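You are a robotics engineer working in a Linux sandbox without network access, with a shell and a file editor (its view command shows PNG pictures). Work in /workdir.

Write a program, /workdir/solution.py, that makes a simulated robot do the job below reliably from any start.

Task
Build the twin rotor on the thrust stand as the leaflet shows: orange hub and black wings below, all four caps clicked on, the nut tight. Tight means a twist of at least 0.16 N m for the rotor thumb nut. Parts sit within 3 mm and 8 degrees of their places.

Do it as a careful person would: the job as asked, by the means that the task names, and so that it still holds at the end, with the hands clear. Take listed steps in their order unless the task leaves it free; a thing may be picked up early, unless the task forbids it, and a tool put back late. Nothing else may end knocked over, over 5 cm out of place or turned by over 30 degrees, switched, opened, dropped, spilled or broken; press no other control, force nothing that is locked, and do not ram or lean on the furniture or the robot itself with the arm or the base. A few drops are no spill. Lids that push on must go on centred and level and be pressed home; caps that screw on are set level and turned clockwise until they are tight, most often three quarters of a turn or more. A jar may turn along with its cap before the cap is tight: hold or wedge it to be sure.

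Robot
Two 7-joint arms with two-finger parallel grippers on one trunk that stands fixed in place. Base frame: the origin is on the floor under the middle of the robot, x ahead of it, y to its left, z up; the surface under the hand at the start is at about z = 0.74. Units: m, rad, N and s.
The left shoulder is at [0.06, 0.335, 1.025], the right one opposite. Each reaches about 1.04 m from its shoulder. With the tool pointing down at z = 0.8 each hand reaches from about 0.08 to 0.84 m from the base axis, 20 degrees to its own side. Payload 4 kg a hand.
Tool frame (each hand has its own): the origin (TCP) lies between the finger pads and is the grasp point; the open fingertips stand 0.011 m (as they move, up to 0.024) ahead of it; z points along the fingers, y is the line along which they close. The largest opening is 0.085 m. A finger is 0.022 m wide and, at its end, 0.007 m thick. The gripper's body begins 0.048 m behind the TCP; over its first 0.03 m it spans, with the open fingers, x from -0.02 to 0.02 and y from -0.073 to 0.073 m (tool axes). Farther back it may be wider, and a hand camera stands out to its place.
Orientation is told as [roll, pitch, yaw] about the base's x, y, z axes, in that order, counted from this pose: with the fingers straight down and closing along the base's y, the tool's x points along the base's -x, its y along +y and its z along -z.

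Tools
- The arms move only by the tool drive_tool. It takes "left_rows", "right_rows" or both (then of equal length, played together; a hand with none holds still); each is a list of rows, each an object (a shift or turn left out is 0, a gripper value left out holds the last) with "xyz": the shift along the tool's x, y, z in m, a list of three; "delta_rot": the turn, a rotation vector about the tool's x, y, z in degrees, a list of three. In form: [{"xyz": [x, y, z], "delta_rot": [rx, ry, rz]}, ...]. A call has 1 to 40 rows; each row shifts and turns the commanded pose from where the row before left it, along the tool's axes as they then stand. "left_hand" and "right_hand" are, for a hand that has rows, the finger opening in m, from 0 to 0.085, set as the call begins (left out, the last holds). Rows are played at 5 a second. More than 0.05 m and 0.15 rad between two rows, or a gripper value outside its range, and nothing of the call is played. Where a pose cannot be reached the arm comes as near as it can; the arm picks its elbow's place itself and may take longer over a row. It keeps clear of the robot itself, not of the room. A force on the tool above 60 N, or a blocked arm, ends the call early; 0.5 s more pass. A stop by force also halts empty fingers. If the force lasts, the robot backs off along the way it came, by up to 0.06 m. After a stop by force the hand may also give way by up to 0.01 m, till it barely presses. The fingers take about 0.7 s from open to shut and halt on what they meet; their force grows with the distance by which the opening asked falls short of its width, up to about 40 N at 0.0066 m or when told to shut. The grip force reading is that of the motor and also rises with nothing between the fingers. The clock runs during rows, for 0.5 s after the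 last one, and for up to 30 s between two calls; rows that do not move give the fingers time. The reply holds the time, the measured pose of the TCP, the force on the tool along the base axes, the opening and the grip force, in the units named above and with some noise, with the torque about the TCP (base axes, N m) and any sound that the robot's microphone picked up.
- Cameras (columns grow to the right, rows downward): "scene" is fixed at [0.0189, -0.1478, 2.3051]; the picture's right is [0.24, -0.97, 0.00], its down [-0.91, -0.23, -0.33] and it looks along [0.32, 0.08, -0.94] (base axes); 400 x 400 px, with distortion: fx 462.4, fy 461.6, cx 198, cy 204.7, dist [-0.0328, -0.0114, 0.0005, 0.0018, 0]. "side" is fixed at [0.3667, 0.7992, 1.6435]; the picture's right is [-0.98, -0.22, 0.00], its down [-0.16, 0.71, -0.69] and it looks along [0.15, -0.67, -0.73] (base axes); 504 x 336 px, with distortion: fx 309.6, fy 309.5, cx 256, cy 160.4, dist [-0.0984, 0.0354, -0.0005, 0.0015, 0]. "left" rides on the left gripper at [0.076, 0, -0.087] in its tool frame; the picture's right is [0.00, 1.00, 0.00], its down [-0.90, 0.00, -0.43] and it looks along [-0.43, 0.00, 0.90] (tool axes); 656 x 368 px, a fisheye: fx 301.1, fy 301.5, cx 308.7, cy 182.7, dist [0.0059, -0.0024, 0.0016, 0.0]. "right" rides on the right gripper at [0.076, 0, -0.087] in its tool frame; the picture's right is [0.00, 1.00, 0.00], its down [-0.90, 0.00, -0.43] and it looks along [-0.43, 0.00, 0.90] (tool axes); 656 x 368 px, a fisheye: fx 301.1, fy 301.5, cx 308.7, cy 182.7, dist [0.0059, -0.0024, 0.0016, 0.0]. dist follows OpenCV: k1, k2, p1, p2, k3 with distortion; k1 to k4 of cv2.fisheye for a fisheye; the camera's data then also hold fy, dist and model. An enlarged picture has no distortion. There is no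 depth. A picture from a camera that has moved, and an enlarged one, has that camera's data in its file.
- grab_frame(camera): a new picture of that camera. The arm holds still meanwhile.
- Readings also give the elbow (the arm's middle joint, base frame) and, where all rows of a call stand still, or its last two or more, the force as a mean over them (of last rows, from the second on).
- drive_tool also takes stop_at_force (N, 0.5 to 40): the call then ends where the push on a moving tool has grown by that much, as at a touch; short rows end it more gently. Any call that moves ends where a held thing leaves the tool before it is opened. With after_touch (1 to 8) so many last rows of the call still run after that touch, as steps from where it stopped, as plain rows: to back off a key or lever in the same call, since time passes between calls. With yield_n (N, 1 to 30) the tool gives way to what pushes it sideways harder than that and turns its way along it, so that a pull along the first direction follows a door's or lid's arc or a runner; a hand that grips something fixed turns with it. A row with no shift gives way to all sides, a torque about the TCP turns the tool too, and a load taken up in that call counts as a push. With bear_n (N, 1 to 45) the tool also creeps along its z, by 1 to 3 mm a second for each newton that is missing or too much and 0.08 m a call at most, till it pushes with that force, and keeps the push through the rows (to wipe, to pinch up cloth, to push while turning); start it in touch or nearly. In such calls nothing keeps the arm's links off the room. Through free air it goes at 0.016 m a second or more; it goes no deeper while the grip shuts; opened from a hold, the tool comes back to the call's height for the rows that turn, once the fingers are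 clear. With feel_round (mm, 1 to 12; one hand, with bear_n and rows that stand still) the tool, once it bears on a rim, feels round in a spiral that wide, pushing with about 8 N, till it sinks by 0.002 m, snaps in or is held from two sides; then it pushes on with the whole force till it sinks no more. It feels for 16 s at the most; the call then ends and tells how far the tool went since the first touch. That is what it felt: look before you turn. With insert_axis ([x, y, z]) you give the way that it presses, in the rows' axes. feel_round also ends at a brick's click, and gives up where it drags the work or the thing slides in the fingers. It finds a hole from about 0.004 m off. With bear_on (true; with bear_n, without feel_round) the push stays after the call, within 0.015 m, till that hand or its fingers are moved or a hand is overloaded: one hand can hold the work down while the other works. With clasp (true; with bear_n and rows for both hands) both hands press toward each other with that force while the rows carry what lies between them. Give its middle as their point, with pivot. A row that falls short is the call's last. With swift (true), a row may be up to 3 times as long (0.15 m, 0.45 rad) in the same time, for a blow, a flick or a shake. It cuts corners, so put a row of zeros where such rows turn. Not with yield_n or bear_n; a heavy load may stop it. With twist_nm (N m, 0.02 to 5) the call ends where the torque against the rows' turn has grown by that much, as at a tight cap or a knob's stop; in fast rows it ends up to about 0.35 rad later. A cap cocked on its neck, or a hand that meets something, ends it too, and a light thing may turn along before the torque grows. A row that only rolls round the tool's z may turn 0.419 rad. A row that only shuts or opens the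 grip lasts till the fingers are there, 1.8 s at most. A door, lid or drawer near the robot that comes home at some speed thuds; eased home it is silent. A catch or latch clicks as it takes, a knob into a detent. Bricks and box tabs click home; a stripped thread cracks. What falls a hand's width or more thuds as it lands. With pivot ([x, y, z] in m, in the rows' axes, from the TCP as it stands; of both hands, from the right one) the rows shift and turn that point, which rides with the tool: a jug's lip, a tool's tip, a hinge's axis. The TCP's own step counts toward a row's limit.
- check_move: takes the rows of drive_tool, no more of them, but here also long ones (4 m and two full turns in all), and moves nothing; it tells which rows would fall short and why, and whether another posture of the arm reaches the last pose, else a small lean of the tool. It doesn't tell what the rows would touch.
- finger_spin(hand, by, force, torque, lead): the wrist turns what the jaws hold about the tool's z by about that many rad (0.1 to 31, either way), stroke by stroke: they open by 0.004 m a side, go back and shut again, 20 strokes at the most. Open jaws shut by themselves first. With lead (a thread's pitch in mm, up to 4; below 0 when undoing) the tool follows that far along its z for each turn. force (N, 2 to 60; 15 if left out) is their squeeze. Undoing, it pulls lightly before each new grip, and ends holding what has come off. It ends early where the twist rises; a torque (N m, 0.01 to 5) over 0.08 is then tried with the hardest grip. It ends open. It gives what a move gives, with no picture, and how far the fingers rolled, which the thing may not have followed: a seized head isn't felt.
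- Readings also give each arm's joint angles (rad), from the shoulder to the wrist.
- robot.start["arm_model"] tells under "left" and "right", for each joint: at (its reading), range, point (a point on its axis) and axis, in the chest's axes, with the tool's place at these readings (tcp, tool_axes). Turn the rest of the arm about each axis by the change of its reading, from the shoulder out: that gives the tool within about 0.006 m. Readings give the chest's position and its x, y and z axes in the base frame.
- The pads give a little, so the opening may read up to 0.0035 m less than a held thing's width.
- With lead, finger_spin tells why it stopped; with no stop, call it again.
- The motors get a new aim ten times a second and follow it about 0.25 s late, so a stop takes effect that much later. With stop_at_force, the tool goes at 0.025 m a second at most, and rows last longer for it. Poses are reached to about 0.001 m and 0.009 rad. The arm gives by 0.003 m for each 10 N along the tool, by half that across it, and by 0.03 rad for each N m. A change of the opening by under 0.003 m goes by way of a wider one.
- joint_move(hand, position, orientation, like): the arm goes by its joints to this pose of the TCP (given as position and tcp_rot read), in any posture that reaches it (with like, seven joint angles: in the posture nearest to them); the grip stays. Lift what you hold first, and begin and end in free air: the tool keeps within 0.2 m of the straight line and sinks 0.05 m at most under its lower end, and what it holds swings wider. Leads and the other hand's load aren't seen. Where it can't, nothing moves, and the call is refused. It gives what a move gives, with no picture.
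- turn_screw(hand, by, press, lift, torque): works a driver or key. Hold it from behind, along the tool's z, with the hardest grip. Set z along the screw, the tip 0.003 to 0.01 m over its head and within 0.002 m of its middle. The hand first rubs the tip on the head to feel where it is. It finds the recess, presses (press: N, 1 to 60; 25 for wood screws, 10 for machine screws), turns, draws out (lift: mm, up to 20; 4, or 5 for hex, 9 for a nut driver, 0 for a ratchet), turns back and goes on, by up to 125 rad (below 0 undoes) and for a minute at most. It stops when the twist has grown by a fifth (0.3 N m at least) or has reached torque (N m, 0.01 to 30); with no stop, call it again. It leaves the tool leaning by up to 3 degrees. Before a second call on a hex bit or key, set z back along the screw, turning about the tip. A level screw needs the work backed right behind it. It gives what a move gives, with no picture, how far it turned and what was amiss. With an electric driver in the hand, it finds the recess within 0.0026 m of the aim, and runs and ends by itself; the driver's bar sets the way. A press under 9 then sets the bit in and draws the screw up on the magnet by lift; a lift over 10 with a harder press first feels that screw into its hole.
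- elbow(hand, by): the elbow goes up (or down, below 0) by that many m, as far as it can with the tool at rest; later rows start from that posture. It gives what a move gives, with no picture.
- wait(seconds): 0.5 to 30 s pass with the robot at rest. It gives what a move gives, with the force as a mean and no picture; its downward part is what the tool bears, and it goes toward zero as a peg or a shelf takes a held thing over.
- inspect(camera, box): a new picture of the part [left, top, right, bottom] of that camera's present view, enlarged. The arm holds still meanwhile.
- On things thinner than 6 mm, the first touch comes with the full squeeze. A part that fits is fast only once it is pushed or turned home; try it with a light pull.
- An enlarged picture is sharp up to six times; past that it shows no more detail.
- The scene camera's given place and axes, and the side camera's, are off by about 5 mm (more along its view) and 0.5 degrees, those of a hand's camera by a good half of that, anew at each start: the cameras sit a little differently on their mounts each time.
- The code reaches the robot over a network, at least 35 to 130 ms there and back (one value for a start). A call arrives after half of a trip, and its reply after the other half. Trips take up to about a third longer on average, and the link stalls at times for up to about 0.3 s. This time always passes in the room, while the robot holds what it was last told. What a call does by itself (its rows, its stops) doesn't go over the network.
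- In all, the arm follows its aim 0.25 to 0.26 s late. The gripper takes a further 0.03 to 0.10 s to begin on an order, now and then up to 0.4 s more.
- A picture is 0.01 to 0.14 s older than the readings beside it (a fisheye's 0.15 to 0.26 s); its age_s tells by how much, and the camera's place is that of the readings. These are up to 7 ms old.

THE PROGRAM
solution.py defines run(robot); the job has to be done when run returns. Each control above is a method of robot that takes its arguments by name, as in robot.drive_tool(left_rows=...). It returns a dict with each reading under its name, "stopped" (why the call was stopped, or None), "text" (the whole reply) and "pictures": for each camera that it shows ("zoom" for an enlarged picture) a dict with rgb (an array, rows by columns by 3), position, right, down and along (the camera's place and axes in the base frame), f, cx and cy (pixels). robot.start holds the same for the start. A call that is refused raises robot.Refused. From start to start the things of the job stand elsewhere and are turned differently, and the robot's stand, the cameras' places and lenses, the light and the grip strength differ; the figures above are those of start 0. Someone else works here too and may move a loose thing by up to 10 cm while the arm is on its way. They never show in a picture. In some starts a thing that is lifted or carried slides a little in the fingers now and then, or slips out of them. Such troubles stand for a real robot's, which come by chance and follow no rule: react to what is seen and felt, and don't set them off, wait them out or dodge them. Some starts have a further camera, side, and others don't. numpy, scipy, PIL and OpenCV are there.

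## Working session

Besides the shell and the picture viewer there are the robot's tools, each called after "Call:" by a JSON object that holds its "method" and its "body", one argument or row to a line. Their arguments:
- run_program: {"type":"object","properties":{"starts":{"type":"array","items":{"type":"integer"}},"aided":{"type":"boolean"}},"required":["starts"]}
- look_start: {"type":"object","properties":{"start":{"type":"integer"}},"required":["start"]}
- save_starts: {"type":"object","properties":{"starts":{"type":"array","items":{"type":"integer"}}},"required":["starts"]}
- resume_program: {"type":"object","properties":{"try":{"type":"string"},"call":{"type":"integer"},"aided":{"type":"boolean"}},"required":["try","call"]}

Start 0 reads:
t: 0.0
left_position: [0.432, 0.1573, 1.1229]
left_tcp_rot: [0.0, 0.0, 0.0]
left_ft_force: [0.0, 0.2, 0.2]
left_torque: [0.04, 0.01, -0.01]
left_width: 0.0849
left_grip_force: 0.0
left_joint angles: [0.082, 0.265, -0.482, 1.335, 0.122, 1.571, 2.592]
left_elbow: [0.1666, 0.328, 1.4316]
right_position: [0.4168, -0.1941, 1.1305]
right_tcp_rot: [0.0, 0.0, 0.0]
right_ft_force: [0.3, -0.1, -0.4]
right_torque: [-0.01, -0.02, -0.06]
right_width: 0.0851
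right_grip_force: 0.1
right_joint angles: [-0.311, 0.258, -0.899, 1.389, 0.201, 1.588, 2.573]
right_elbow: [0.1545, -0.3698, 1.4337]
chest position: [0.0, 0.0001, 1.0248]
chest axes: [[1.0, 0.0, 0.0], [0.0, 1.0, 0.0], [0.0, 0.0, 1.0]]
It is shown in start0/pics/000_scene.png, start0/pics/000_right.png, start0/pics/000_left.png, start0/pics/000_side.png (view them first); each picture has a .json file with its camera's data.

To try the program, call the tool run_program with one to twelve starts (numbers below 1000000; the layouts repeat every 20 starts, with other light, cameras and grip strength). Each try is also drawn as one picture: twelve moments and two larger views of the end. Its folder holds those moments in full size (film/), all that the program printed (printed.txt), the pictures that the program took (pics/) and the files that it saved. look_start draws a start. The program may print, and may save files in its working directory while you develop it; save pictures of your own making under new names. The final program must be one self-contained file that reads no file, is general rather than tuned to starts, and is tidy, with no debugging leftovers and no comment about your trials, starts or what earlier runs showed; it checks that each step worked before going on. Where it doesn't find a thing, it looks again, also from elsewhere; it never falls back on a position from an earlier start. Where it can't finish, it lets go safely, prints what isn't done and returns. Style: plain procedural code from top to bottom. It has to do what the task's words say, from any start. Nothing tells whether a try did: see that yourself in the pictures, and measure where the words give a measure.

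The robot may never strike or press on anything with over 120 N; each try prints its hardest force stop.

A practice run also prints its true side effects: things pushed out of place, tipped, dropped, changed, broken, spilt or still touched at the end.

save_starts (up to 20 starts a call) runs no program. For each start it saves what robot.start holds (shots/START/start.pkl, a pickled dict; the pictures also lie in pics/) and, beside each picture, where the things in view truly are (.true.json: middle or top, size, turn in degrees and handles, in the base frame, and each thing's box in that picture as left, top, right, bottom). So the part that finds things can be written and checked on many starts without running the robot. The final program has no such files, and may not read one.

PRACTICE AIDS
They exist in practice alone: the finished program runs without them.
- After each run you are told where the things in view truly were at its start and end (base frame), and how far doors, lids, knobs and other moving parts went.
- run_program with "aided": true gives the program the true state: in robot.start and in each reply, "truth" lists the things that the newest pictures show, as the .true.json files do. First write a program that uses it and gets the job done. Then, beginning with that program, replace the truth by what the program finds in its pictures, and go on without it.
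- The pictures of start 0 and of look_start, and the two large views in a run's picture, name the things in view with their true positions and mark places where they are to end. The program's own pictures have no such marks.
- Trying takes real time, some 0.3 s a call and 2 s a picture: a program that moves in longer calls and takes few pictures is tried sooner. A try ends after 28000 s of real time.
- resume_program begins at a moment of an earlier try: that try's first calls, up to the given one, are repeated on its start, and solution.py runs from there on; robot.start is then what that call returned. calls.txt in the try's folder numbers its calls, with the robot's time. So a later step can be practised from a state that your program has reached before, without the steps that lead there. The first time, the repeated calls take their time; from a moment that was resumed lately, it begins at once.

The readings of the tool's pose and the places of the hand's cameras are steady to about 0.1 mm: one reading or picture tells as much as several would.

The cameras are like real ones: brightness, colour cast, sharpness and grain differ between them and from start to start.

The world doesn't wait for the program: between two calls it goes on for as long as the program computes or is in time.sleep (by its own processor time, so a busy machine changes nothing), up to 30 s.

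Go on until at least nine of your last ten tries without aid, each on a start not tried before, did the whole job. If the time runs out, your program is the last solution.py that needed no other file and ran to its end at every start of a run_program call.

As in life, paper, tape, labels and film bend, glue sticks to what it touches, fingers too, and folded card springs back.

```bash
cd /workdir; ls -laR . | head -50; cat start0/pics/*.json; nproc; free -g; python3 -c "import cv2, scipy, numpy; print(cv2.__version__, scipy.__version__, numpy.__version__)"
```

```text
.:
total 16
drwxr-xr-x  4 agent agent 4096 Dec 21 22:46 .
drwxr-xr-x 22 root  root  4096 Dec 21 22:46 ..
drwxr-xr-x  2 agent agent 4096 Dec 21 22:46 pics
drwxr-xr-x  3 agent agent 4096 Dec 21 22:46 start0

./pics:
total 8
drwxr-xr-x 2 agent agent 4096 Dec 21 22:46 .
drwxr-xr-x 4 agent agent 4096 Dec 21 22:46 ..

./start0:
total 12
drwxr-xr-x 3 agent agent 4096 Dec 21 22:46 .
drwxr-xr-x 4 agent agent 4096 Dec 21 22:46 ..
drwxr-xr-x 2 agent agent 4096 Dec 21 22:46 pics

./start0/pics:
total 1108
drwxr-xr-x 2 agent agent   4096 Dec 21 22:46 .
drwxr-xr-x 3 agent agent   4096 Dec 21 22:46 ..
-rw-r--r-- 1 agent agent    269 Jan  1  1970 000_left.json
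-rw-r--r-- 1 agent agent 310875 Jan  1  1970 000_left.png
-rw-r--r-- 1 agent agent    270 Jan  1  1970 000_right.json
-rw-r--r-- 1 agent agent 320409 Jan  1  1970 000_right.png
-rw-r--r-- 1 agent agent    278 Jan  1  1970 000_scene.json
-rw-r--r-- 1 agent agent 225781 Jan  1  1970 000_scene.png
-rw-r--r-- 1 agent agent    276 Jan  1  1970 000_side.json
-rw-r--r-- 1 agent agent 242935 Jan  1  1970 000_side.png
{"position": [0.3565, 0.1574, 1.2087], "right": [-0.0014, 1.0, -0.0017], "down": [0.9022, 0.002, 0.4314], "along": [0.4314, -0.0009, -0.9022], "f": 301.1, "cx": 308.7, "cy": 182.7, "fy": 301.5, "dist": [0.0059, -0.0024, 0.0016, 0.0], "model": "fisheye", "age_s": 0.234}{"position": [0.3417, -0.1943, 1.2181], "right": [-0.0014, 1.0, -0.0018], "down": [0.9021, 0.0021, 0.4316], "along": [0.4316, -0.001, -0.9021], "f": 301.1, "cx": 308.7, "cy": 182.7, "fy": 301.5, "dist": [0.0059, -0.0024, 0.0016, 0.0], "model": "fisheye", "age_s": 0.178}{"position": [0.0189, -0.1478, 2.3051], "right": [0.2445, -0.9696, 0.0], "down": [-0.9136, -0.2304, -0.3349], "along": [0.3247, 0.0819, -0.9423], "f": 462.4, "cx": 198.0, "cy": 204.7, "fy": 461.6, "dist": [-0.0328, -0.0114, 0.0005, 0.0018, 0], "model": "radial", "age_s": 0.104}{"position": [0.3667, 0.7992, 1.6435], "right": [-0.9762, -0.2169, 0.0], "down": [-0.1576, 0.7093, -0.687], "along": [0.149, -0.6707, -0.7266], "f": 309.6, "cx": 256.0, "cy": 160.4, "fy": 309.5, "dist": [-0.0984, 0.0354, -0.0005, 0.0015, 0], "model": "radial", "age_s": 0.098}2
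               total        used        free      shared  buff/cache   available
Mem:               3           0           3           0           0           3
Swap:              0           0           0
4.12.0 1.16.1 2.3.5
```

View /workdir/start0/pics/000_scene.png

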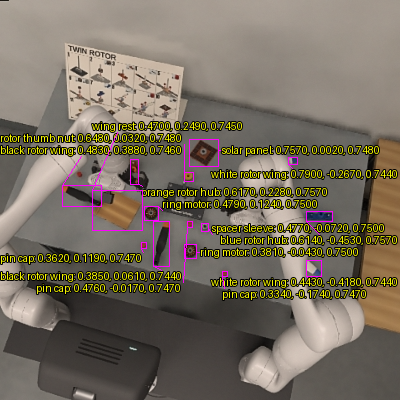

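View /workdir/start0/pics/000_right.png

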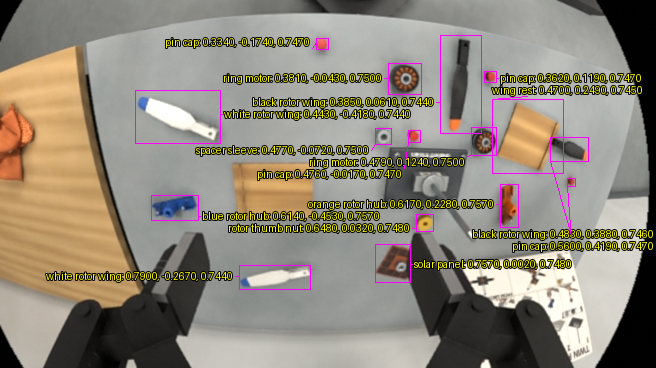

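View /workdir/start0/pics/000_left.png

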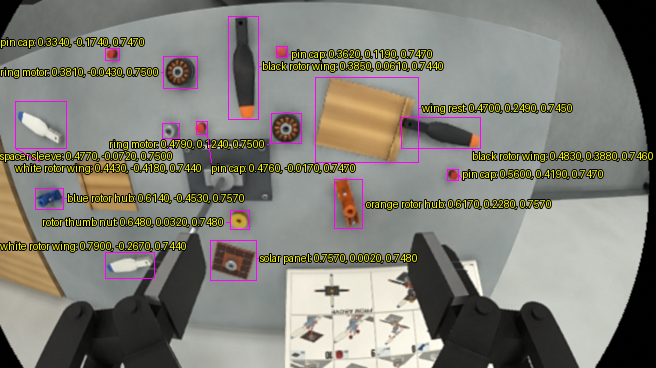

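View /workdir/start0/pics/000_side.png

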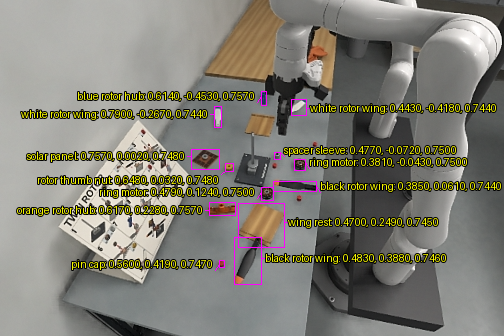

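Call:
{"method": "save_starts", "body": {
  "starts": [0,1,2,3,4,5,6,7,8,9,10,11,12,13,14,15,16,17,18,19]
}}

```text
shots/0: start.pkl, pics/000_scene.true.json, pics/000_right.true.json, pics/000_left.true.json, pics/000_side.true.json
shots/1: start.pkl, pics/000_scene.true.json, pics/000_right.true.json, pics/000_left.true.json, pics/000_side.true.json
shots/2: start.pkl, pics/000_scene.true.json, pics/000_right.true.json, pics/000_left.true.json, pics/000_side.true.json
shots/3: start.pkl, pics/000_scene.true.json, pics/000_right.true.json, pics/000_left.true.json, pics/000_side.true.json
shots/4: start.pkl, pics/000_scene.true.json, pics/000_right.true.json, pics/000_left.true.json, pics/000_side.true.json
shots/5: start.pkl, pics/000_scene.true.json, pics/000_right.true.json, pics/000_left.true.json, pics/000_side.true.json
shots/6: start.pkl, pics/000_scene.true.json, pics/000_right.true.json, pics/000_left.true.json, pics/000_side.true.json
shots/7: start.pkl, pics/000_scene.true.json, pics/000_right.true.json, pics/000_left.true.json, pics/000_side.true.json
shots/8: start.pkl, pics/000_scene.true.json, pics/000_right.true.json, pics/000_left.true.json, pics/000_side.true.json
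shots/9: start.pkl, pics/000_scene.true.json, pics/000_right.true.json, pics/000_left.true.json, pics/000_side.true.json
shots/10: start.pkl, pics/000_scene.true.json, pics/000_right.true.json, pics/000_left.true.json, pics/000_side.true.json
shots/11: start.pkl, pics/000_scene.true.json, pics/000_right.true.json, pics/000_left.true.json, pics/000_side.true.json
shots/12: start.pkl, pics/000_scene.true.json, pics/000_right.true.json, pics/000_left.true.json, pics/000_side.true.json
shots/13: start.pkl, pics/000_scene.true.json, pics/000_right.true.json, pics/000_left.true.json, pics/000_side.true.json
shots/14: start.pkl, pics/000_scene.true.json, pics/000_right.true.json, pics/000_left.true.json, pics/000_side.true.json
shots/15: start.pkl, pics/000_scene.true.json, pics/000_right.true.json, pics/000_left.true.json, pics/000_side.true.json
shots/16: start.pkl, pics/000_scene.true.json, pics/000_right.true.json, pics/000_left.true.json, pics/000_side.true.json
shots/17: start.pkl, pics/000_scene.true.json, pics/000_right.true.json, pics/000_left.true.json, pics/000_side.true.json
shots/18: start.pkl, pics/000_scene.true.json, pics/000_right.true.json, pics/000_left.true.json, pics/000_side.true.json
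shots/19: start.pkl, pics/000_scene.true.json, pics/000_right.true.json, pics/000_left.true.json, pics/000_side.true.json
```

```bash
cd /workdir; ls shots/0 shots/0/pics; cat shots/0/pics/000_right.true.json; echo; python3 -c "
import pickle
d=pickle.load(open('shots/0/start.pkl','rb'))
for k,v in d.items():
    if k=='pictures':
        for c,p in v.items(): print(c,{a:(b if a!='rgb' else b.shape) for a,b in p.items()})
    else: print(k,v)
"
```

```text
shots/0:
pics
start.pkl

shots/0/pics:
000_left.json
000_left.png
000_left.true.json
000_right.json
000_right.png
000_right.true.json
000_scene.json
000_scene.png
000_scene.true.json
000_side.json
000_side.png
000_side.true.json
{"time_s": 0.0, "things": [{"name": "ring motor", "centre": [0.381, -0.043, 0.75], "size": [0.044, 0.044, 0.02], "yaw": 1.0, "tilt": 0, "foot_top_z": [0.74, 0.76], "box": [388, 63, 421, 94]}, {"name": "orange rotor hub", "centre": [0.617, 0.228, 0.757], "size": [0.092, 0.023, 0.034], "yaw": 19.0, "tilt": 0, "foot_top_z": [0.74, 0.774], "box": [500, 184, 518, 227]}, {"name": "black rotor wing", "centre": [0.385, 0.061, 0.744], "size": [0.159, 0.033, 0.012], "yaw": 1.0, "tilt": 3, "foot_top_z": [0.734, 0.754], "box": [440, 35, 481, 133]}, {"name": "black rotor wing", "centre": [0.483, 0.388, 0.746], "size": [0.159, 0.033, 0.012], "yaw": 78.0, "tilt": 4, "foot_top_z": [0.734, 0.758], "box": [550, 137, 588, 161]}, {"name": "spacer sleeve", "centre": [0.477, -0.072, 0.75], "size": [0.022, 0.022, 0.02], "yaw": 12.0, "tilt": 0, "foot_top_z": [0.74, 0.76], "box": [375, 128, 391, 144]}, {"name": "ring motor", "centre": [0.479, 0.124, 0.75], "size": [0.044, 0.044, 0.02], "yaw": 113.0, "tilt": 0, "foot_top_z": [0.74, 0.76], "box": [471, 127, 496, 155]}, {"name": "blue rotor hub", "centre": [0.614, -0.453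, 0.757], "size": [0.092, 0.023, 0.034], "yaw": 102.0, "tilt": 0, "foot_top_z": [0.74, 0.774], "box": [151, 195, 198, 220]}, {"name": "white rotor wing", "centre": [0.443, -0.418, 0.744], "size": [0.159, 0.033, 0.012], "yaw": -115.0, "tilt": 3, "foot_top_z": [0.734, 0.754], "box": [135, 90, 220, 143]}, {"name": "white rotor wing", "centre": [0.79, -0.267, 0.744], "size": [0.159, 0.033, 0.012], "yaw": -72.0, "tilt": 3, "foot_top_z": [0.734, 0.754], "box": [239, 265, 310, 289]}, {"name": "solar panel", "centre": [0.757, 0.002, 0.748], "size": [0.08, 0.08, 0.016], "yaw": -19.0, "tilt": 0, "foot_top_z": [0.74, 0.756], "box": [375, 244, 410, 282]}, {"name": "pin cap", "centre": [0.56, 0.419, 0.747], "size": [0.016, 0.016, 0.014], "yaw": 77.0, "tilt": 0, "foot_top_z": [0.74, 0.754], "box": [567, 178, 575, 186]}, {"name": "pin cap", "centre": [0.362, 0.119, 0.747], "size": [0.016, 0.016, 0.014], "yaw": -121.0, "tilt": 0, "foot_top_z": [0.74, 0.754], "box": [484, 71, 496, 82]}, {"name": "pin cap", "centre": [0.334, -0.174, 0.747], "size": [0.016, 0.016, 0.014], "yaw": 17.0, "tilt": 0, "foot_top_z": [0.74, 0.754], "box": [316, 38, 328, 49]}, {"name": "pin cap", "centre": [0.476, -0.017, 0.747], "size": [0.016, 0.016, 0.014], "yaw": -136.0, "tilt": 0, "foot_top_z": [0.74, 0.754], "box": [408, 130, 420, 142]}, {"name": "rotor thumb nut", "centre": [0.648, 0.032, 0.748], "size": [0.032, 0.032, 0.016], "yaw": -130.0, "tilt": 0, "foot_top_z": [0.74, 0.756], "box": [416, 214, 433, 231]}, {"name": "wing rest", "centre": [0.47, 0.249, 0.745], "size": [0.14, 0.11, 0.01], "yaw": 78.0, "tilt": 0, "foot_top_z": [0.74, 0.75], "box": [492, 99, 563, 173]}]}
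stopped None
text t: 0.0
left_position: [0.432, 0.1573, 1.1229]
left_tcp_rot: [0.0, 0.0, 0.0]
left_ft_force: [0.0, 0.2, 0.2]
left_torque: [0.04, 0.01, -0.01]
left_width: 0.0849
left_grip_force: 0.0
left_joint angles: [0.082, 0.265, -0.482, 1.335, 0.122, 1.571, 2.592]
left_elbow: [0.1666, 0.328, 1.4316]
right_position: [0.4168, -0.1941, 1.1305]
right_tcp_rot: [0.0, 0.0, 0.0]
right_ft_force: [0.3, -0.1, -0.4]
right_torque: [-0.01, -0.02, -0.06]
right_width: 0.0851
right_grip_force: 0.1
right_joint angles: [-0.311, 0.258, -0.899, 1.389, 0.201, 1.588, 2.573]
right_elbow: [0.1545, -0.3698, 1.4337]
chest position: [0.0, 0.0001, 1.0248]
chest axes: [[1.0, 0.0, 0.0], [0.0, 1.0, 0.0], [0.0, 0.0, 1.0]]
t 0.0
left_position [0.432, 0.1573, 1.1229]
left_tcp_rot [0.0, 0.0, 0.0]
left_ft_force [0.0, 0.2, 0.2]
left_torque [0.04, 0.01, -0.01]
left_width 0.0849
left_grip_force 0.0
left_joint angles [0.082, 0.265, -0.482, 1.335, 0.122, 1.571, 2.592]
left_elbow [0.1666, 0.328, 1.4316]
right_position [0.4168, -0.1941, 1.1305]
right_tcp_rot [0.0, 0.0, 0.0]
right_ft_force [0.3, -0.1, -0.4]
right_torque [-0.01, -0.02, -0.06]
right_width 0.0851
right_grip_force 0.1
right_joint angles [-0.311, 0.258, -0.899, 1.389, 0.201, 1.588, 2.573]
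right_elbow [0.1545, -0.3698, 1.4337]
chest position [0.0, 0.0001, 1.0248]
chest axes [[1.0, 0.0, 0.0], [0.0, 1.0, 0.0], [0.0, 0.0, 1.0]]
scene {'position': array([ 0.0189, -0.1478,  2.3051]), 'right': array([ 0.2445, -0.9696,  0.    ]), 'down': array([-0.9136, -0.2304, -0.3349]), 'along': array([ 0.3247,  0.0819, -0.9423]), 'f': 462.4, 'cx': 198.0, 'cy': 204.7, 'fy': 461.6, 'dist': array([-0.0328, -0.0114,  0.0005,  0.0018,  0.    ]), 'model': 'radial', 'age_s': 0.104, 'rgb': (400, 400, 3)}
right {'position': array([ 0.3417, -0.1943,  1.2181]), 'right': array([-0.0014,  1.    , -0.0018]), 'down': array([0.9021, 0.0021, 0.4316]), 'along': array([ 0.4316, -0.001 , -0.9021]), 'f': 301.1, 'cx': 308.7, 'cy': 182.7, 'fy': 301.5, 'dist': array([ 0.0059, -0.0024,  0.0016,  0.    ]), 'model': 'fisheye', 'age_s': 0.178, 'rgb': (368, 656, 3)}
left {'position': array([0.3565, 0.1574, 1.2087]), 'right': array([-0.0014,  1.    , -0.0017]), 'down': array([0.9022, 0.002 , 0.4314]), 'along': array([ 4.314e-01, -9.000e-04, -9.022e-01]), 'f': 301.1, 'cx': 308.7, 'cy': 182.7, 'fy': 301.5, 'dist': array([ 0.0059, -0.0024,  0.0016,  0.    ]), 'model': 'fisheye', 'age_s': 0.234, 'rgb': (368, 656, 3)}
side {'position': array([0.3667, 0.7992, 1.6435]), 'right': array([-0.9762, -0.2169,  0.    ]), 'down': array([-0.1576,  0.7093, -0.687 ]), 'along': array([ 0.149 , -0.6707, -0.7266]), 'f': 309.6, 'cx': 256.0, 'cy': 160.4, 'fy': 309.5, 'dist': array([-0.0984,  0.0354, -0.0005,  0.0015,  0.    ]), 'model': 'radial', 'age_s': 0.098, 'rgb': (336, 504, 3)}
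arm_model {'left': {'at': [0.08203, 0.26477, -0.48189, 1.335, 0.12165, 1.5708, 2.59216], 'range': [[-3.05433, 3.05433], [-2.19911, 2.19911], [-3.05433, 3.05433], [0.03491, 2.53073], [-3.05433, 3.05433], [-2.04204, 2.04204], [-3.05433, 3.05433]], 'point': [[0.06, 0.33, -0.1284], [0.0604, 0.3354, 0.0], [0.1158, 0.3372, 0.203], [0.1674, 0.3273, 0.4069], [0.3419, 0.213, 0.4076], [0.4321, 0.1576, 0.4076], [0.432, 0.1574, 0.2402]], 'axis': [[0.0, 0.0, -1.0], [0.082, 0.9966, 0.0], [0.2608, -0.0215, 0.9651], [0.5184, 0.8465, -0.1213], [0.8528, -0.5222, 0.0], [0.5222, 0.8528, 0.0], [0.0001, 0.0, -1.0]], 'slides': [False, False, False, False, False, False, False], 'tcp': [0.432, 0.1574, 0.0981], 'tool_axes': [[-1.0, 0.0, -0.0001], [0.0, 1.0, 0.0], [0.0001, 0.0, -1.0]]}, 'right': {'at': [-0.31067, 0.25848, -0.89919, 1.38911, 0.20141, 1.5886, 2.57349], 'range': [[-3.05433, 3.05433], [-2.19911, 2.19911], [-3.05433, 3.05433], [0.03491, 2.53073], [-3.05433, 3.05433], [-2.04204, 2.04204], [-3.05433, 3.05433]], 'point': [[0.06, -0.33, -0.1284], [0.0584, -0.3351, 0.0], [0.1076, -0.3576, 0.2034], [0.1554, -0.3688, 0.4081], [0.3277, -0.2514, 0.4131], [0.4168, -0.1943, 0.4151], [0.4168, -0.1941, 0.2476]], 'axis': [[0.0, 0.0, 1.0], [0.3058, 0.9521, 0.0], [-0.2433, 0.0781, -0.9668], [-0.5303, 0.8239, 0.2], [-0.8427, -0.538, -0.0182], [-0.5381, 0.8429, 0.0], [-0.0003, -0.0002, 1.0]], 'slides': [False, False, False, False, False, False, False], 'tcp': [0.4168, -0.1941, 0.1056], 'tool_axes': [[-1.0, 0.0, -0.0003], [0.0, 1.0, 0.0002], [0.0003, 0.0002, -1.0]]}}
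```

```bash
cd /workdir; cat > m.py <<'E'
import pickle, cv2, numpy as np
ims=[]
for s in range(20):
    d=pickle.load(open(f'shots/{s}/start.pkl','rb'))
    print(s,list(d['pictures']),d['left_position'],d['right_position'],d['chest position'], [ (c,p['rgb'].shape) for c,p in d['pictures'].items()])
    im=d['pictures']['scene']['rgb']
    ims.append(cv2.resize(im,(400,400)))
M=np.vstack([np.hstack(ims[i*5:i*5+5]) for i in range(4)])
cv2.imwrite('mont.png',M[:,:,::-1])
E
python3 m.py
```

```text
0 ['scene', 'right', 'left', 'side'] [0.432, 0.1573, 1.1229] [0.4168, -0.1941, 1.1305] [0.0, 0.0001, 1.0248] [('scene', (400, 400, 3)), ('right', (368, 656, 3)), ('left', (368, 656, 3)), ('side', (336, 504, 3))]
1 ['scene', 'right', 'left', 'side'] [0.4242, 0.1775, 1.1425] [0.3228, -0.1931, 1.1954] [0.0001, -0.0001, 1.0248] [('scene', (400, 400, 3)), ('right', (368, 656, 3)), ('left', (368, 656, 3)), ('side', (336, 504, 3))]
2 ['scene', 'right', 'left', 'side'] [0.34, 0.1607, 1.1835] [0.4192, -0.1885, 1.1256] [0.0001, -0.0001, 1.0247] [('scene', (400, 400, 3)), ('right', (368, 656, 3)), ('left', (368, 656, 3)), ('side', (336, 504, 3))]
3 ['scene', 'right', 'left', 'side'] [0.3272, 0.1853, 1.2003] [0.3662, -0.0862, 1.1399] [-0.0, 0.0, 1.0249] [('scene', (400, 400, 3)), ('right', (368, 656, 3)), ('left', (368, 656, 3)), ('side', (336, 504, 3))]
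4 ['scene', 'right', 'left', 'side'] [0.3612, 0.1047, 1.1436] [0.3321, -0.1767, 1.1969] [-0.0001, 0.0, 1.0249] [('scene', (400, 400, 3)), ('right', (368, 656, 3)), ('left', (368, 656, 3)), ('side', (336, 504, 3))]
5 ['scene', 'right', 'left', 'side'] [0.3543, 0.1266, 1.1789] [0.4328, -0.1547, 1.0987] [-0.0002, 0.0, 1.0248] [('scene', (400, 400, 3)), ('right', (368, 656, 3)), ('left', (368, 656, 3)), ('side', (336, 504, 3))]
6 ['scene', 'right', 'left', 'side'] [0.4534, 0.0751, 1.0989] [0.3453, -0.3037, 1.1867] [-0.0001, -0.0001, 1.0246] [('scene', (400, 400, 3)), ('right', (368, 656, 3)), ('left', (368, 656, 3)), ('side', (336, 504, 3))]
7 ['scene', 'right', 'left', 'side'] [0.3605, 0.1072, 1.1935] [0.3471, -0.1448, 1.1957] [0.0001, -0.0, 1.0247] [('scene', (400, 400, 3)), ('right', (368, 656, 3)), ('left', (368, 656, 3)), ('side', (336, 504, 3))]
8 ['scene', 'right', 'left', 'side'] [0.3669, 0.0834, 1.1796] [0.3296, -0.1813, 1.1988] [-0.0001, -0.0, 1.0246] [('scene', (400, 400, 3)), ('right', (368, 656, 3)), ('left', (368, 656, 3)), ('side', (336, 504, 3))]
9 ['scene', 'right', 'left', 'side'] [0.3874, 0.2478, 1.1565] [0.4557, -0.0619, 1.1466] [0.0001, 0.0001, 1.0248] [('scene', (400, 400, 3)), ('right', (368, 656, 3)), ('left', (368, 656, 3)), ('side', (336, 504, 3))]
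10 ['scene', 'right', 'left', 'side'] [0.4093, 0.2091, 1.1722] [0.4309, -0.1603, 1.0987] [0.0, -0.0001, 1.0247] [('scene', (400, 400, 3)), ('right', (368, 656, 3)), ('left', (368, 656, 3)), ('side', (336, 504, 3))]
11 ['scene', 'right', 'left', 'side'] [0.404, 0.2195, 1.1377] [0.4371, -0.1428, 1.0989] [0.0001, 0.0, 1.025] [('scene', (400, 400, 3)), ('right', (368, 656, 3)), ('left', (368, 656, 3)), ('side', (336, 504, 3))]
12 ['scene', 'right', 'left', 'side'] [0.4207, 0.1857, 1.1481] [0.3454, -0.1492, 1.1623] [-0.0002, -0.0, 1.0248] [('scene', (400, 400, 3)), ('right', (368, 656, 3)), ('left', (368, 656, 3)), ('side', (336, 504, 3))]
13 ['scene', 'right', 'left', 'side'] [0.3541, 0.1275, 1.1737] [0.4112, -0.2057, 1.1464] [0.0003, -0.0001, 1.0248] [('scene', (400, 400, 3)), ('right', (368, 656, 3)), ('left', (368, 656, 3)), ('side', (336, 504, 3))]
14 ['scene', 'right', 'left', 'side'] [0.4444, 0.1181, 1.0989] [0.3401, -0.1604, 1.178] [-0.0001, 0.0001, 1.0249] [('scene', (400, 400, 3)), ('right', (368, 656, 3)), ('left', (368, 656, 3)), ('side', (336, 504, 3))]
15 ['scene', 'right', 'left', 'side'] [0.4164, 0.1952, 1.1402] [0.3601, -0.1084, 1.1459] [-0.0, 0.0, 1.0247] [('scene', (400, 400, 3)), ('right', (368, 656, 3)), ('left', (368, 656, 3)), ('side', (336, 504, 3))]
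16 ['scene', 'right', 'left', 'side'] [0.4127, 0.2024, 1.1273] [0.4448, -0.116, 1.0987] [0.0, 0.0001, 1.0248] [('scene', (400, 400, 3)), ('right', (368, 656, 3)), ('left', (368, 656, 3)), ('side', (336, 504, 3))]
17 ['scene', 'right', 'left', 'side'] [0.323, 0.1929, 1.1909] [0.3661, -0.0862, 1.1646] [-0.0, 0.0002, 1.0247] [('scene', (400, 400, 3)), ('right', (368, 656, 3)), ('left', (368, 656, 3)), ('side', (336, 504, 3))]
18 ['scene', 'right', 'left', 'side'] [0.3626, 0.1001, 1.1534] [0.4232, -0.1797, 1.1276] [0.0, -0.0, 1.0247] [('scene', (400, 400, 3)), ('right', (368, 656, 3)), ('left', (368, 656, 3)), ('side', (336, 504, 3))]
19 ['scene', 'right', 'left', 'side'] [0.3272, 0.1858, 1.2273] [0.3574, -0.1168, 1.148] [-0.0, -0.0001, 1.0247] [('scene', (400, 400, 3)), ('right', (368, 656, 3)), ('left', (368, 656, 3)), ('side', (336, 504, 3))]
```

View /workdir/mont.png

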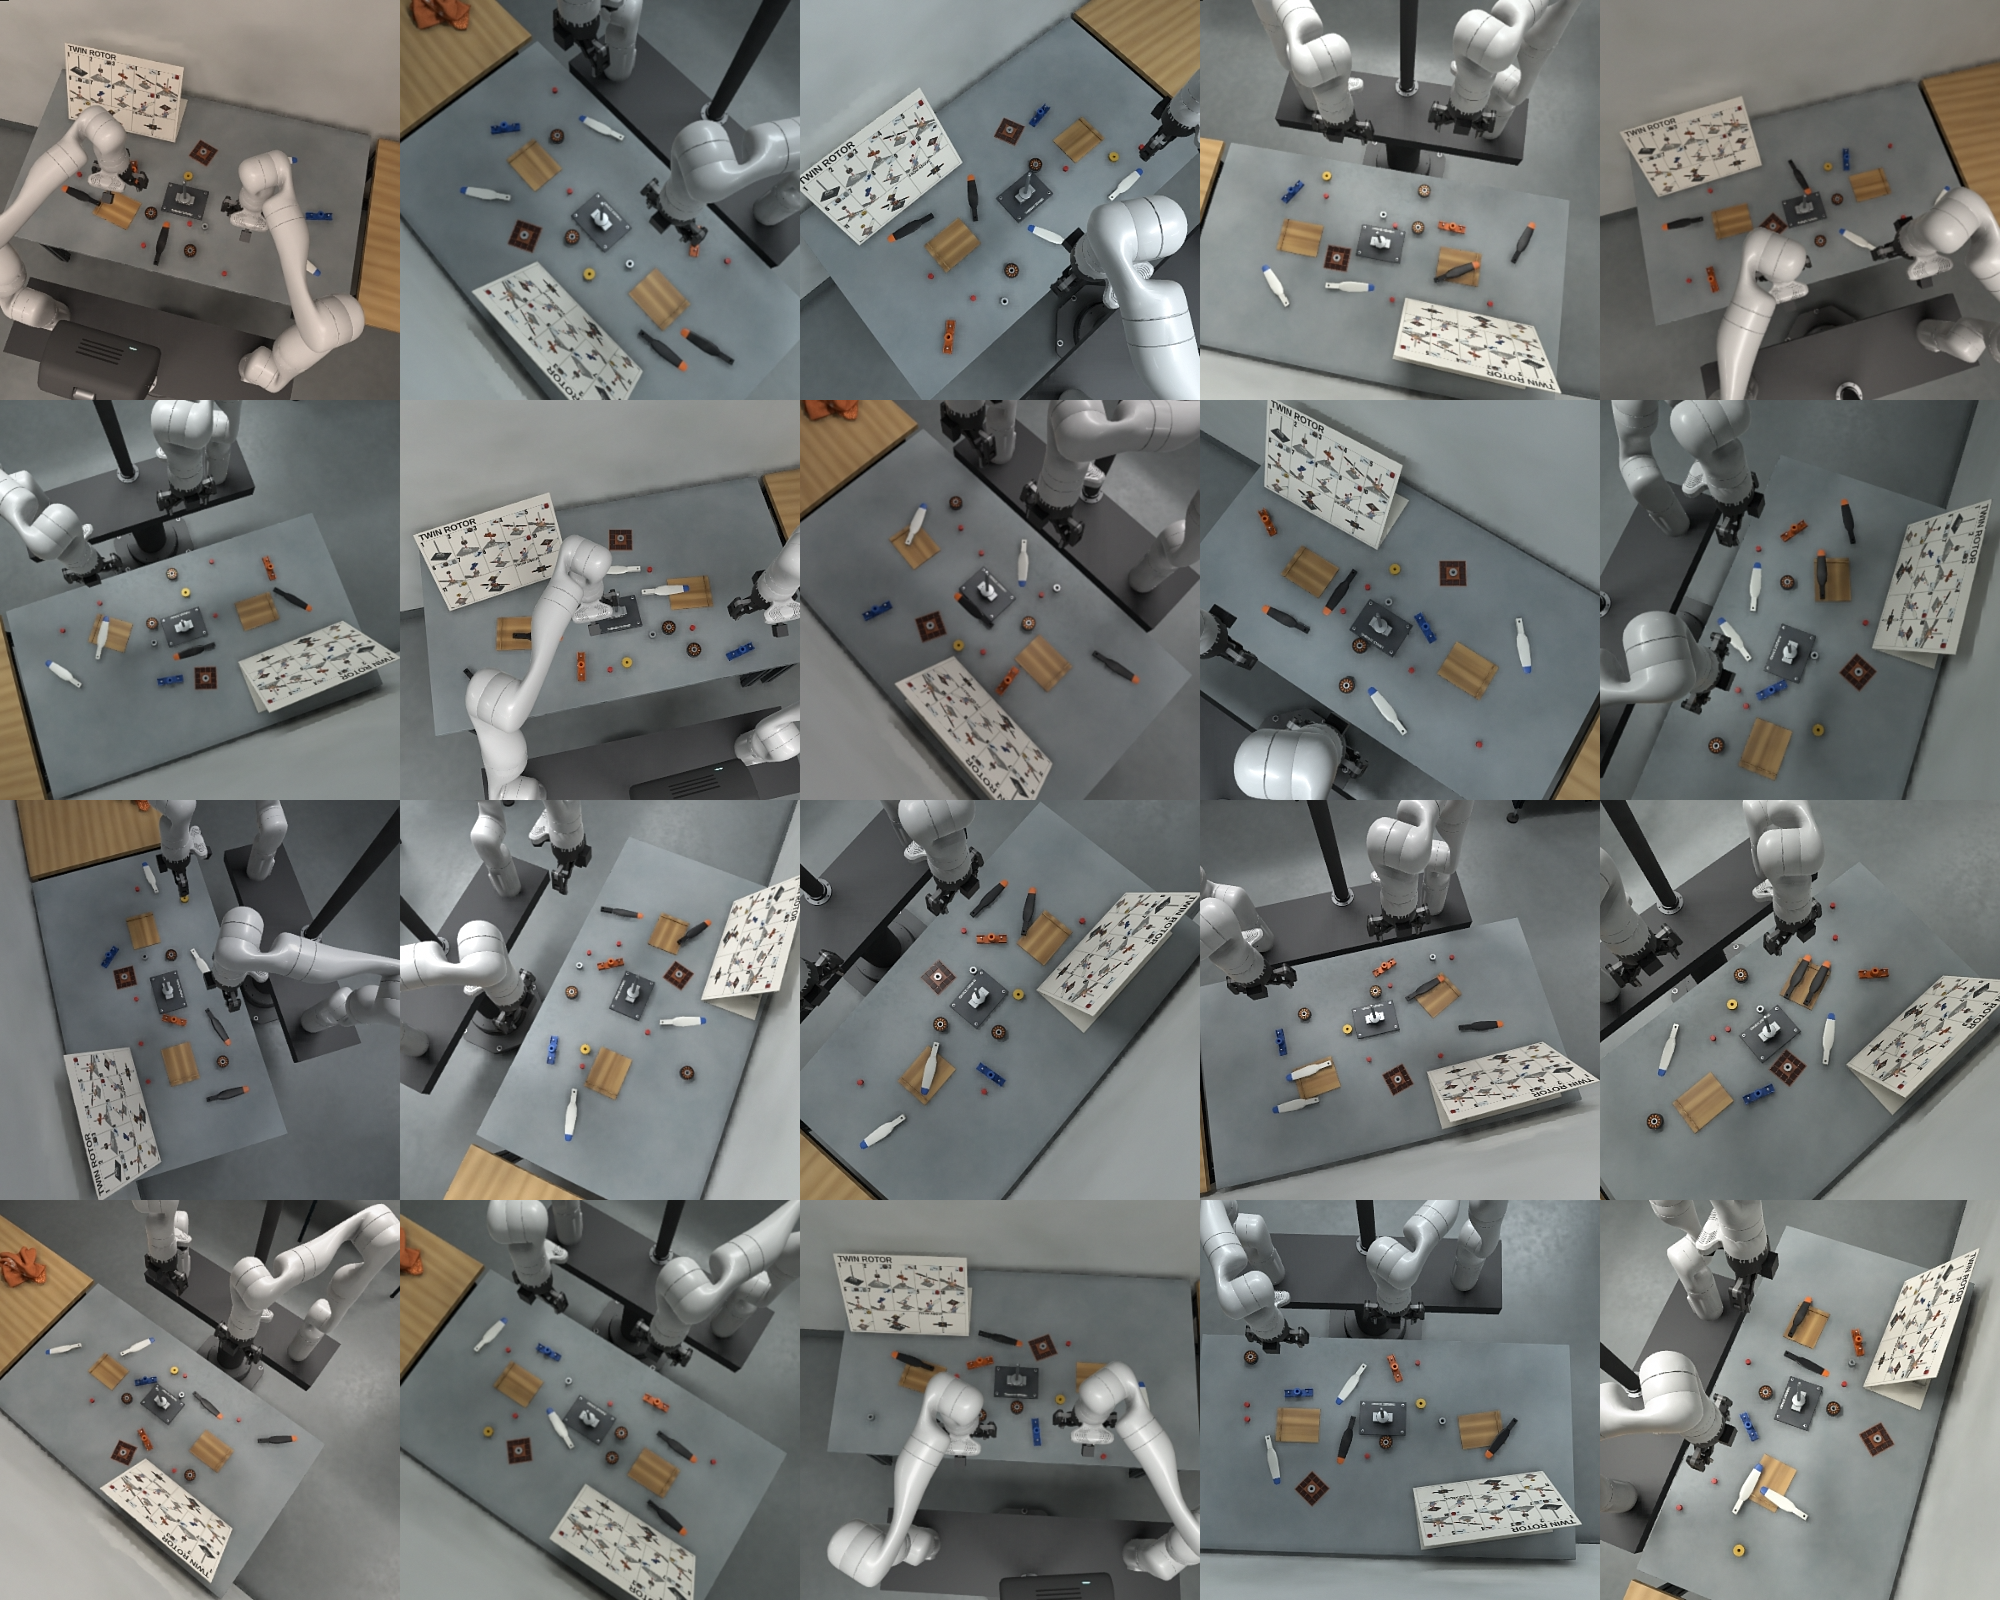

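```bash
cd /workdir; cat > tr.py <<'E'
import json,glob
def truth(s):
    out={}
    for f in glob.glob(f'/workdir/shots/{s}/pics/*.true.json'):
        for t in json.load(open(f))['things']:
            out[(t['name'],tuple(t['centre']))]=t
    return [out[k] for k in sorted(out)]
if __name__=='__main__':
  for s in range(20):
    print(s,'; '.join(f"{''.join(w[:2] for w in t['name'].split())} {t['centre'][0]:.2f},{t['centre'][1]:.2f}"+(f",{t['centre'][2]:.3f},y{t['yaw']:.0f},t{t['tilt']}" if 'wing' in t['name'] else f",y{t['yaw']:.0f}" if 'hub' in t['name'] else '')+('' if t['tilt']==0 or 'wing' in t['name'] else ' TILT') for t in truth(s)))
  print({k for s in range(20) for t in truth(s) for k in t})
  print({(t['name'],tuple(t['size']),t['centre'][2]) for s in range(20) for t in truth(s)})
E
python3 tr.py
```

```text
0 blrowi 0.39,0.06,0.744,y1,t3; blrowi 0.48,0.39,0.746,y78,t4; blrohu 0.61,-0.45,y102; orrohu 0.62,0.23,y19; pica 0.33,-0.17; pica 0.36,0.12; pica 0.48,-0.02; pica 0.56,0.42; rimo 0.38,-0.04; rimo 0.48,0.12; rothnu 0.65,0.03; sopa 0.76,0.00; spsl 0.48,-0.07; whrowi 0.44,-0.42,0.744,y-115,t3; whrowi 0.79,-0.27,0.744,y-72,t3; wire 0.47,0.25,0.745,y78,t0
1 blrowi 0.48,0.47,0.744,y-75,t3; blrowi 0.57,0.40,0.744,y99,t3; blrohu 0.47,-0.41,y-35; orrohu 0.29,0.25,y37; pica 0.27,0.35; pica 0.27,-0.41; pica 0.34,0.12; pica 0.46,-0.11; rimo 0.37,-0.28; rimo 0.55,-0.00; rothnu 0.58,0.11; sopa 0.65,-0.10; spsl 0.48,0.17; whrowi 0.25,-0.21,0.744,y-73,t3; whrowi 0.66,-0.28,0.744,y-53,t3; wire 0.48,0.29,0.745,y90,t0
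2 blrowi 0.71,0.15,0.744,y-34,t3; blrowi 0.76,0.36,0.744,y79,t3; blrohu 0.79,-0.22,y101; orrohu 0.43,0.47,y133; pica 0.47,0.35; pica 0.47,-0.39; pica 0.59,-0.14; pica 0.60,0.41; rimo 0.45,0.21; rimo 0.66,-0.08; rothnu 0.51,-0.29; sopa 0.81,-0.10; spsl 0.40,0.29; whrowi 0.42,-0.26,0.744,y-89,t3; whrowi 0.45,0.05,0.744,y24,t3; wire 0.64,-0.26,0.745,y-90,t0
3 blrowi 0.46,0.49,0.744,y159,t3; blrowi 0.60,0.28,0.751,y121,t0; blrohu 0.43,-0.32,y-30; orrohu 0.46,0.25,y88; pica 0.42,-0.20; pica 0.49,0.06; pica 0.69,0.41; pica 0.73,0.09; rimo 0.35,0.13; rimo 0.48,0.13; rothnu 0.35,-0.21; sopa 0.63,-0.11; spsl 0.46,0.01; whrowi 0.71,-0.05,0.744,y98,t3; whrowi 0.76,-0.30,0.744,y-134,t3
4 blrowi 0.68,0.43,0.744,y87,t3; blrowi 0.74,-0.05,0.748,y-167,t1; blrohu 0.76,-0.25,y-15; orrohu 0.44,0.36,y4; pica 0.46,0.44; pica 0.48,-0.38; pica 0.77,-0.43; pica 0.77,0.30; rimo 0.47,-0.06; rimo 0.61,-0.16; rothnu 0.75,-0.17; sopa 0.57,0.10; spsl 0.45,0.17; whrowi 0.44,-0.19,0.744,y44,t3; whrowi 0.49,-0.54,0.744,y-49,t3
5 blrowi 0.64,0.44,0.744,y42,t3; blrowi 0.70,0.03,0.744,y-90,t3; blrohu 0.77,-0.09,y81; orrohu 0.49,0.40,y-1; pica 0.40,0.20; pica 0.42,-0.25; pica 0.48,-0.41; pica 0.60,0.14; rimo 0.40,0.04; rimo 0.56,-0.09; rothnu 0.48,0.07; sopa 0.81,0.04; spsl 0.62,-0.10; whrowi 0.55,-0.28,0.747,y152,t9; whrowi 0.63,-0.45,0.744,y-141,t3; wire 0.54,-0.24,0.745,y-125,t0
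6 blrowi 0.40,0.43,0.744,y-146,t3; blrowi 0.53,0.23,0.748,y-102,t5; blrohu 0.35,-0.39,y-77; orrohu 0.41,0.11,y-10; pica 0.38,0.03; pica 0.46,-0.26; pica 0.61,0.16; pica 0.69,-0.17; rimo 0.39,-0.25; rimo 0.47,-0.19; rothnu 0.39,-0.03; sopa 0.82,-0.10; spsl 0.46,-0.13; whrowi 0.61,-0.21,0.746,y-96,t4; whrowi 0.71,-0.07,0.744,y79,t3; wire 0.56,0.29,0.745,y80,t0
7 blrowi 0.34,0.46,0.744,y103,t3; blrowi 0.52,0.03,0.745,y-86,t10; blrohu 0.74,-0.18,y164; orrohu 0.60,0.26,y-171; pica 0.34,0.14; pica 0.36,-0.21; pica 0.37,-0.09; pica 0.59,0.14; rimo 0.31,-0.28; rimo 0.43,0.18; rothnu 0.63,0.08; sopa 0.65,-0.03; spsl 0.29,0.16; whrowi 0.30,0.03,0.744,y43,t3; whrowi 0.46,-0.32,0.751,y-152,t0
8 blrowi 0.47,0.17,0.744,y95,t3; blrowi 0.63,0.08,0.744,y179,t3; blrohu 0.67,-0.19,y62; orrohu 0.69,0.40,y61; pica 0.48,-0.48; pica 0.55,-0.22; pica 0.59,0.04; pica 0.69,0.02; rimo 0.41,-0.09; rimo 0.53,-0.06; rothnu 0.78,-0.02; sopa 0.86,-0.17; spsl 0.68,-0.06; whrowi 0.42,-0.22,0.744,y71,t3; whrowi 0.78,-0.45,0.744,y-140,t3
9 blrowi 0.56,0.33,0.751,y111,t0; blrowi 0.58,0.53,0.744,y119,t3; blrohu 0.54,-0.05,y-133; orrohu 0.43,0.44,y-122; pica 0.34,0.34; pica 0.45,-0.08; pica 0.49,-0.12; pica 0.73,0.23; rimo 0.45,-0.24; rimo 0.47,0.27; rothnu 0.71,-0.11; sopa 0.76,0.09; spsl 0.62,0.09; whrowi 0.38,0.23,0.744,y107,t3; whrowi 0.38,0.05,0.744,y148,t3; wire 0.58,-0.20,0.745,y-90,t0
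10 blrowi 0.41,0.25,0.744,y106,t3; blrowi 0.45,0.50,0.744,y179,t3; blrohu 0.74,-0.13,y44; orrohu 0.56,0.18,y150; pica 0.56,-0.39; pica 0.68,0.06; pica 0.70,0.23; pica 0.71,0.37; rimo 0.43,0.38; rimo 0.51,-0.07; rothnu 0.39,-0.29; sopa 0.70,-0.03; spsl 0.61,-0.09; whrowi 0.40,0.01,0.744,y106,t3; whrowi 0.50,-0.43,0.744,y-84,t3; wire 0.58,-0.20,0.745,y-90,t0
11 blrowi 0.50,0.40,0.744,y14,t3; blrowi 0.77,0.44,0.746,y61,t9; blrohu 0.49,-0.16,y107; orrohu 0.54,0.20,y37; pica 0.45,0.20; pica 0.54,0.28; pica 0.60,-0.17; pica 0.75,0.02; rimo 0.46,0.04; rimo 0.92,-0.05; rothnu 0.59,-0.12; sopa 0.77,0.26; spsl 0.44,0.14; whrowi 0.63,-0.32,0.744,y-73,t3; whrowi 0.85,0.10,0.744,y28,t3; wire 0.69,-0.15,0.745,y-90,t0
12 blrowi 0.37,0.33,0.744,y87,t3; blrowi 0.49,0.38,0.746,y118,t8; blrohu 0.73,-0.08,y5; orrohu 0.46,0.23,y41; pica 0.38,0.20; pica 0.45,-0.35; pica 0.64,0.46; pica 0.75,-0.13; rimo 0.52,-0.06; rimo 0.67,0.03; rothnu 0.64,0.16; sopa 0.42,0.04; spsl 0.49,0.12; whrowi 0.58,-0.18,0.749,y-63,t3; whrowi 0.59,-0.41,0.744,y-105,t3
13 blrowi 0.39,0.22,0.751,y109,t0; blrowi 0.56,0.38,0.744,y82,t3; blrohu 0.46,-0.32,y1; orrohu 0.27,0.09,y112; pica 0.29,0.34; pica 0.35,0.10; pica 0.59,-0.03; pica 0.63,0.21; rimo 0.36,0.04; rimo 0.38,-0.22; rothnu 0.47,-0.08; sopa 0.68,0.05; spsl 0.28,0.28; whrowi 0.58,-0.24,0.751,y-83,t0; whrowi 0.68,-0.30,0.746,y-89,t19; wire 0.61,-0.22,0.745,y-83,t0
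14 blrowi 0.42,0.15,0.751,y112,t0; blrowi 0.48,0.18,0.751,y112,t0; blrohu 0.62,-0.17,y74; orrohu 0.57,0.34,y54; pica 0.31,0.40; pica 0.40,0.33; pica 0.41,-0.17; pica 0.41,-0.12; rimo 0.30,0.02; rimo 0.49,-0.44; rothnu 0.36,-0.06; sopa 0.62,-0.06; spsl 0.43,-0.01; whrowi 0.35,-0.29,0.744,y-55,t3; whrowi 0.63,0.09,0.744,y131,t3; wire 0.45,0.16,0.745,y112,t0
15 blrowi 0.44,0.48,0.744,y132,t3; blrowi 0.50,0.17,0.744,y85,t3; blrohu 0.57,-0.10,y138; orrohu 0.76,0.06,y-113; pica 0.45,0.02; pica 0.47,0.31; pica 0.77,-0.22; pica 0.79,0.23; rimo 0.68,-0.11; rimo 0.76,0.29; rothnu 0.46,-0.03; sopa 0.85,0.03; spsl 0.53,0.06; whrowi 0.47,-0.23,0.744,y158,t3; whrowi 0.68,-0.48,0.744,y-41,t3
16 blrowi 0.52,0.41,0.744,y86,t3; blrowi 0.73,0.51,0.744,y82,t3; blrohu 0.48,-0.13,y94; orrohu 0.43,0.28,y-86; pica 0.50,0.54; pica 0.52,0.15; pica 0.56,-0.26; pica 0.73,-0.10; rimo 0.58,0.23; rimo 0.67,0.25; rothnu 0.82,-0.14; sopa 0.82,-0.02; spsl 0.53,-0.01; whrowi 0.54,-0.34,0.744,y174,t3; whrowi 0.68,0.05,0.744,y-114,t3; wire 0.64,-0.15,0.745,y-90,t0
17 blrowi 0.66,0.43,0.751,y71,t4; blrowi 0.76,0.13,0.744,y-102,t3; blrohu 0.43,-0.00,y-172; orrohu 0.67,0.20,y108; pica 0.36,-0.23; pica 0.47,0.37; pica 0.61,0.28; pica 0.76,-0.10; rimo 0.48,0.19; rimo 0.52,0.07; rothnu 0.55,-0.08; sopa 0.74,-0.02; spsl 0.46,0.55; whrowi 0.47,-0.22,0.744,y-24,t3; whrowi 0.55,-0.37,0.744,y7,t3
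18 blrowi 0.61,0.45,0.750,y-38,t4; blrowi 0.63,-0.04,0.744,y-15,t3; blrohu 0.48,-0.21,y95; orrohu 0.39,0.10,y-158; pica 0.37,0.18; pica 0.52,-0.38; pica 0.57,-0.37; pica 0.68,0.02; rimo 0.36,-0.37; rimo 0.63,0.08; rothnu 0.50,0.19; sopa 0.79,-0.15; spsl 0.56,0.26; whrowi 0.45,-0.04,0.744,y-33,t3; whrowi 0.70,-0.28,0.744,y15,t3; wire 0.58,-0.20,0.745,y-90,t0
19 blrowi 0.36,0.40,0.751,y85,t0; blrowi 0.43,0.25,0.744,y-7,t3; blrohu 0.34,-0.00,y-44; orrohu 0.57,0.38,y119; pica 0.23,-0.30; pica 0.26,0.19; pica 0.30,-0.19; pica 0.57,0.23; rimo 0.35,0.12; rimo 0.56,0.14; rothnu 0.44,-0.35; sopa 0.72,0.09; spsl 0.57,0.30; whrowi 0.40,-0.18,0.751,y82,t9; whrowi 0.52,-0.18,0.746,y168,t4; wire 0.46,-0.14,0.745,y-98,t0
{'yaw', 'size', 'box', 'tilt', 'foot_top_z', 'centre', 'name'}
{('black rotor wing', (0.159, 0.033, 0.012), 0.746), ('spacer sleeve', (0.022, 0.022, 0.02), 0.75), ('solar panel', (0.08, 0.08, 0.016), 0.748), ('white rotor wing', (0.159, 0.033, 0.012), 0.744), ('black rotor wing', (0.159, 0.033, 0.012), 0.745), ('rotor thumb nut', (0.032, 0.032, 0.016), 0.748), ('black rotor wing', (0.159, 0.033, 0.012), 0.744), ('white rotor wing', (0.159, 0.033, 0.012), 0.751), ('black rotor wing', (0.159, 0.033, 0.012), 0.751), ('white rotor wing', (0.159, 0.033, 0.012), 0.749), ('black rotor wing', (0.159, 0.033, 0.012), 0.75), ('wing rest', (0.14, 0.11, 0.01), 0.745), ('blue rotor hub', (0.092, 0.023, 0.034), 0.757), ('white rotor wing', (0.159, 0.033, 0.012), 0.747), ('pin cap', (0.016, 0.016, 0.014), 0.747), ('ring motor', (0.044, 0.044, 0.02), 0.75), ('black rotor wing', (0.159, 0.033, 0.012), 0.748), ('white rotor wing', (0.159, 0.033, 0.012), 0.746), ('orange rotor hub', (0.092, 0.023, 0.034), 0.757)}
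```

```bash
cd /workdir; cat > base.py <<'E'
import numpy as np, cv2, pickle
from scipy.spatial.transform import Rotation as Rot
R0 = np.diag([-1.0, 1.0, -1.0])
S = {}
def upd(r):
    S.update({k: v for k, v in r.items() if k != 'pictures'}); return r
def pose(h):
    return np.array(S[h + '_position']), Rot.from_euler('xyz', S[h + '_tcp_rot']).as_matrix() @ R0
def ori(yaw=0, pitch=0, roll=0):
    return Rot.from_euler('xyz', [roll, pitch, yaw], degrees=True).as_matrix() @ R0
def rows_to(p0, Ra, p1, Rb, step=0.045, ang=0.14):
    rv = Rot.from_matrix(Ra.T @ Rb).as_rotvec()
    n = int(max(1, np.ceil(np.linalg.norm(p1 - p0) / step), np.ceil(np.linalg.norm(rv) / ang)))
    rows = []
    for i in range(n):
        Ri = Ra @ Rot.from_rotvec(rv * i / n).as_matrix()
        rows.append({'xyz': (Ri.T @ (p1 - p0) / n).tolist(), 'delta_rot': np.degrees(rv / n).tolist()})
    return rows
def go(robot, h, p, R=None, hand=None, step=0.045, **kw):
    p0, Ra = pose(h)
    if R is None: R = Ra
    rows = rows_to(p0, Ra, np.array(p, float), R, step)
    while rows:
        a = {h + '_rows': rows[:40]}
        if hand is not None: a[h + '_hand'] = hand
        r = upd(robot.drive_tool(**a, **kw)); rows = rows[40:]
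    return r
def save(name, pic):
    cv2.imwrite(name + '.png', pic['rgb'][:, :, ::-1]); pickle.dump(pic, open(name + '.pkl', 'wb'))
E
cat base.py > solution.py; cat >> solution.py <<'E'
def run(robot):
    upd(robot.start)
    print([t['name'] for t in robot.start.get('truth',[])])
    r=go(robot,'left',[0.70,0.30,1.03],ori(0,-35))
    print(r['text'], list(r), list(r['pictures']))
    r=robot.grab_frame(camera='left'); save('leaf',r['pictures']['left'])
    print(r['text'])
    for i,b in enumerate([[100,0,520,368],[150,40,330,200],[290,40,470,200],[150,160,330,320],[290,160,470,320]]):
        r=robot.inspect(camera='left',box=b); save(f'leaf{i}',r['pictures']['zoom'])
        print(r['text'], {k:(v if k!='rgb' else v.shape) for k,v in r['pictures']['zoom'].items()})
E
```

```text
(no output)
```

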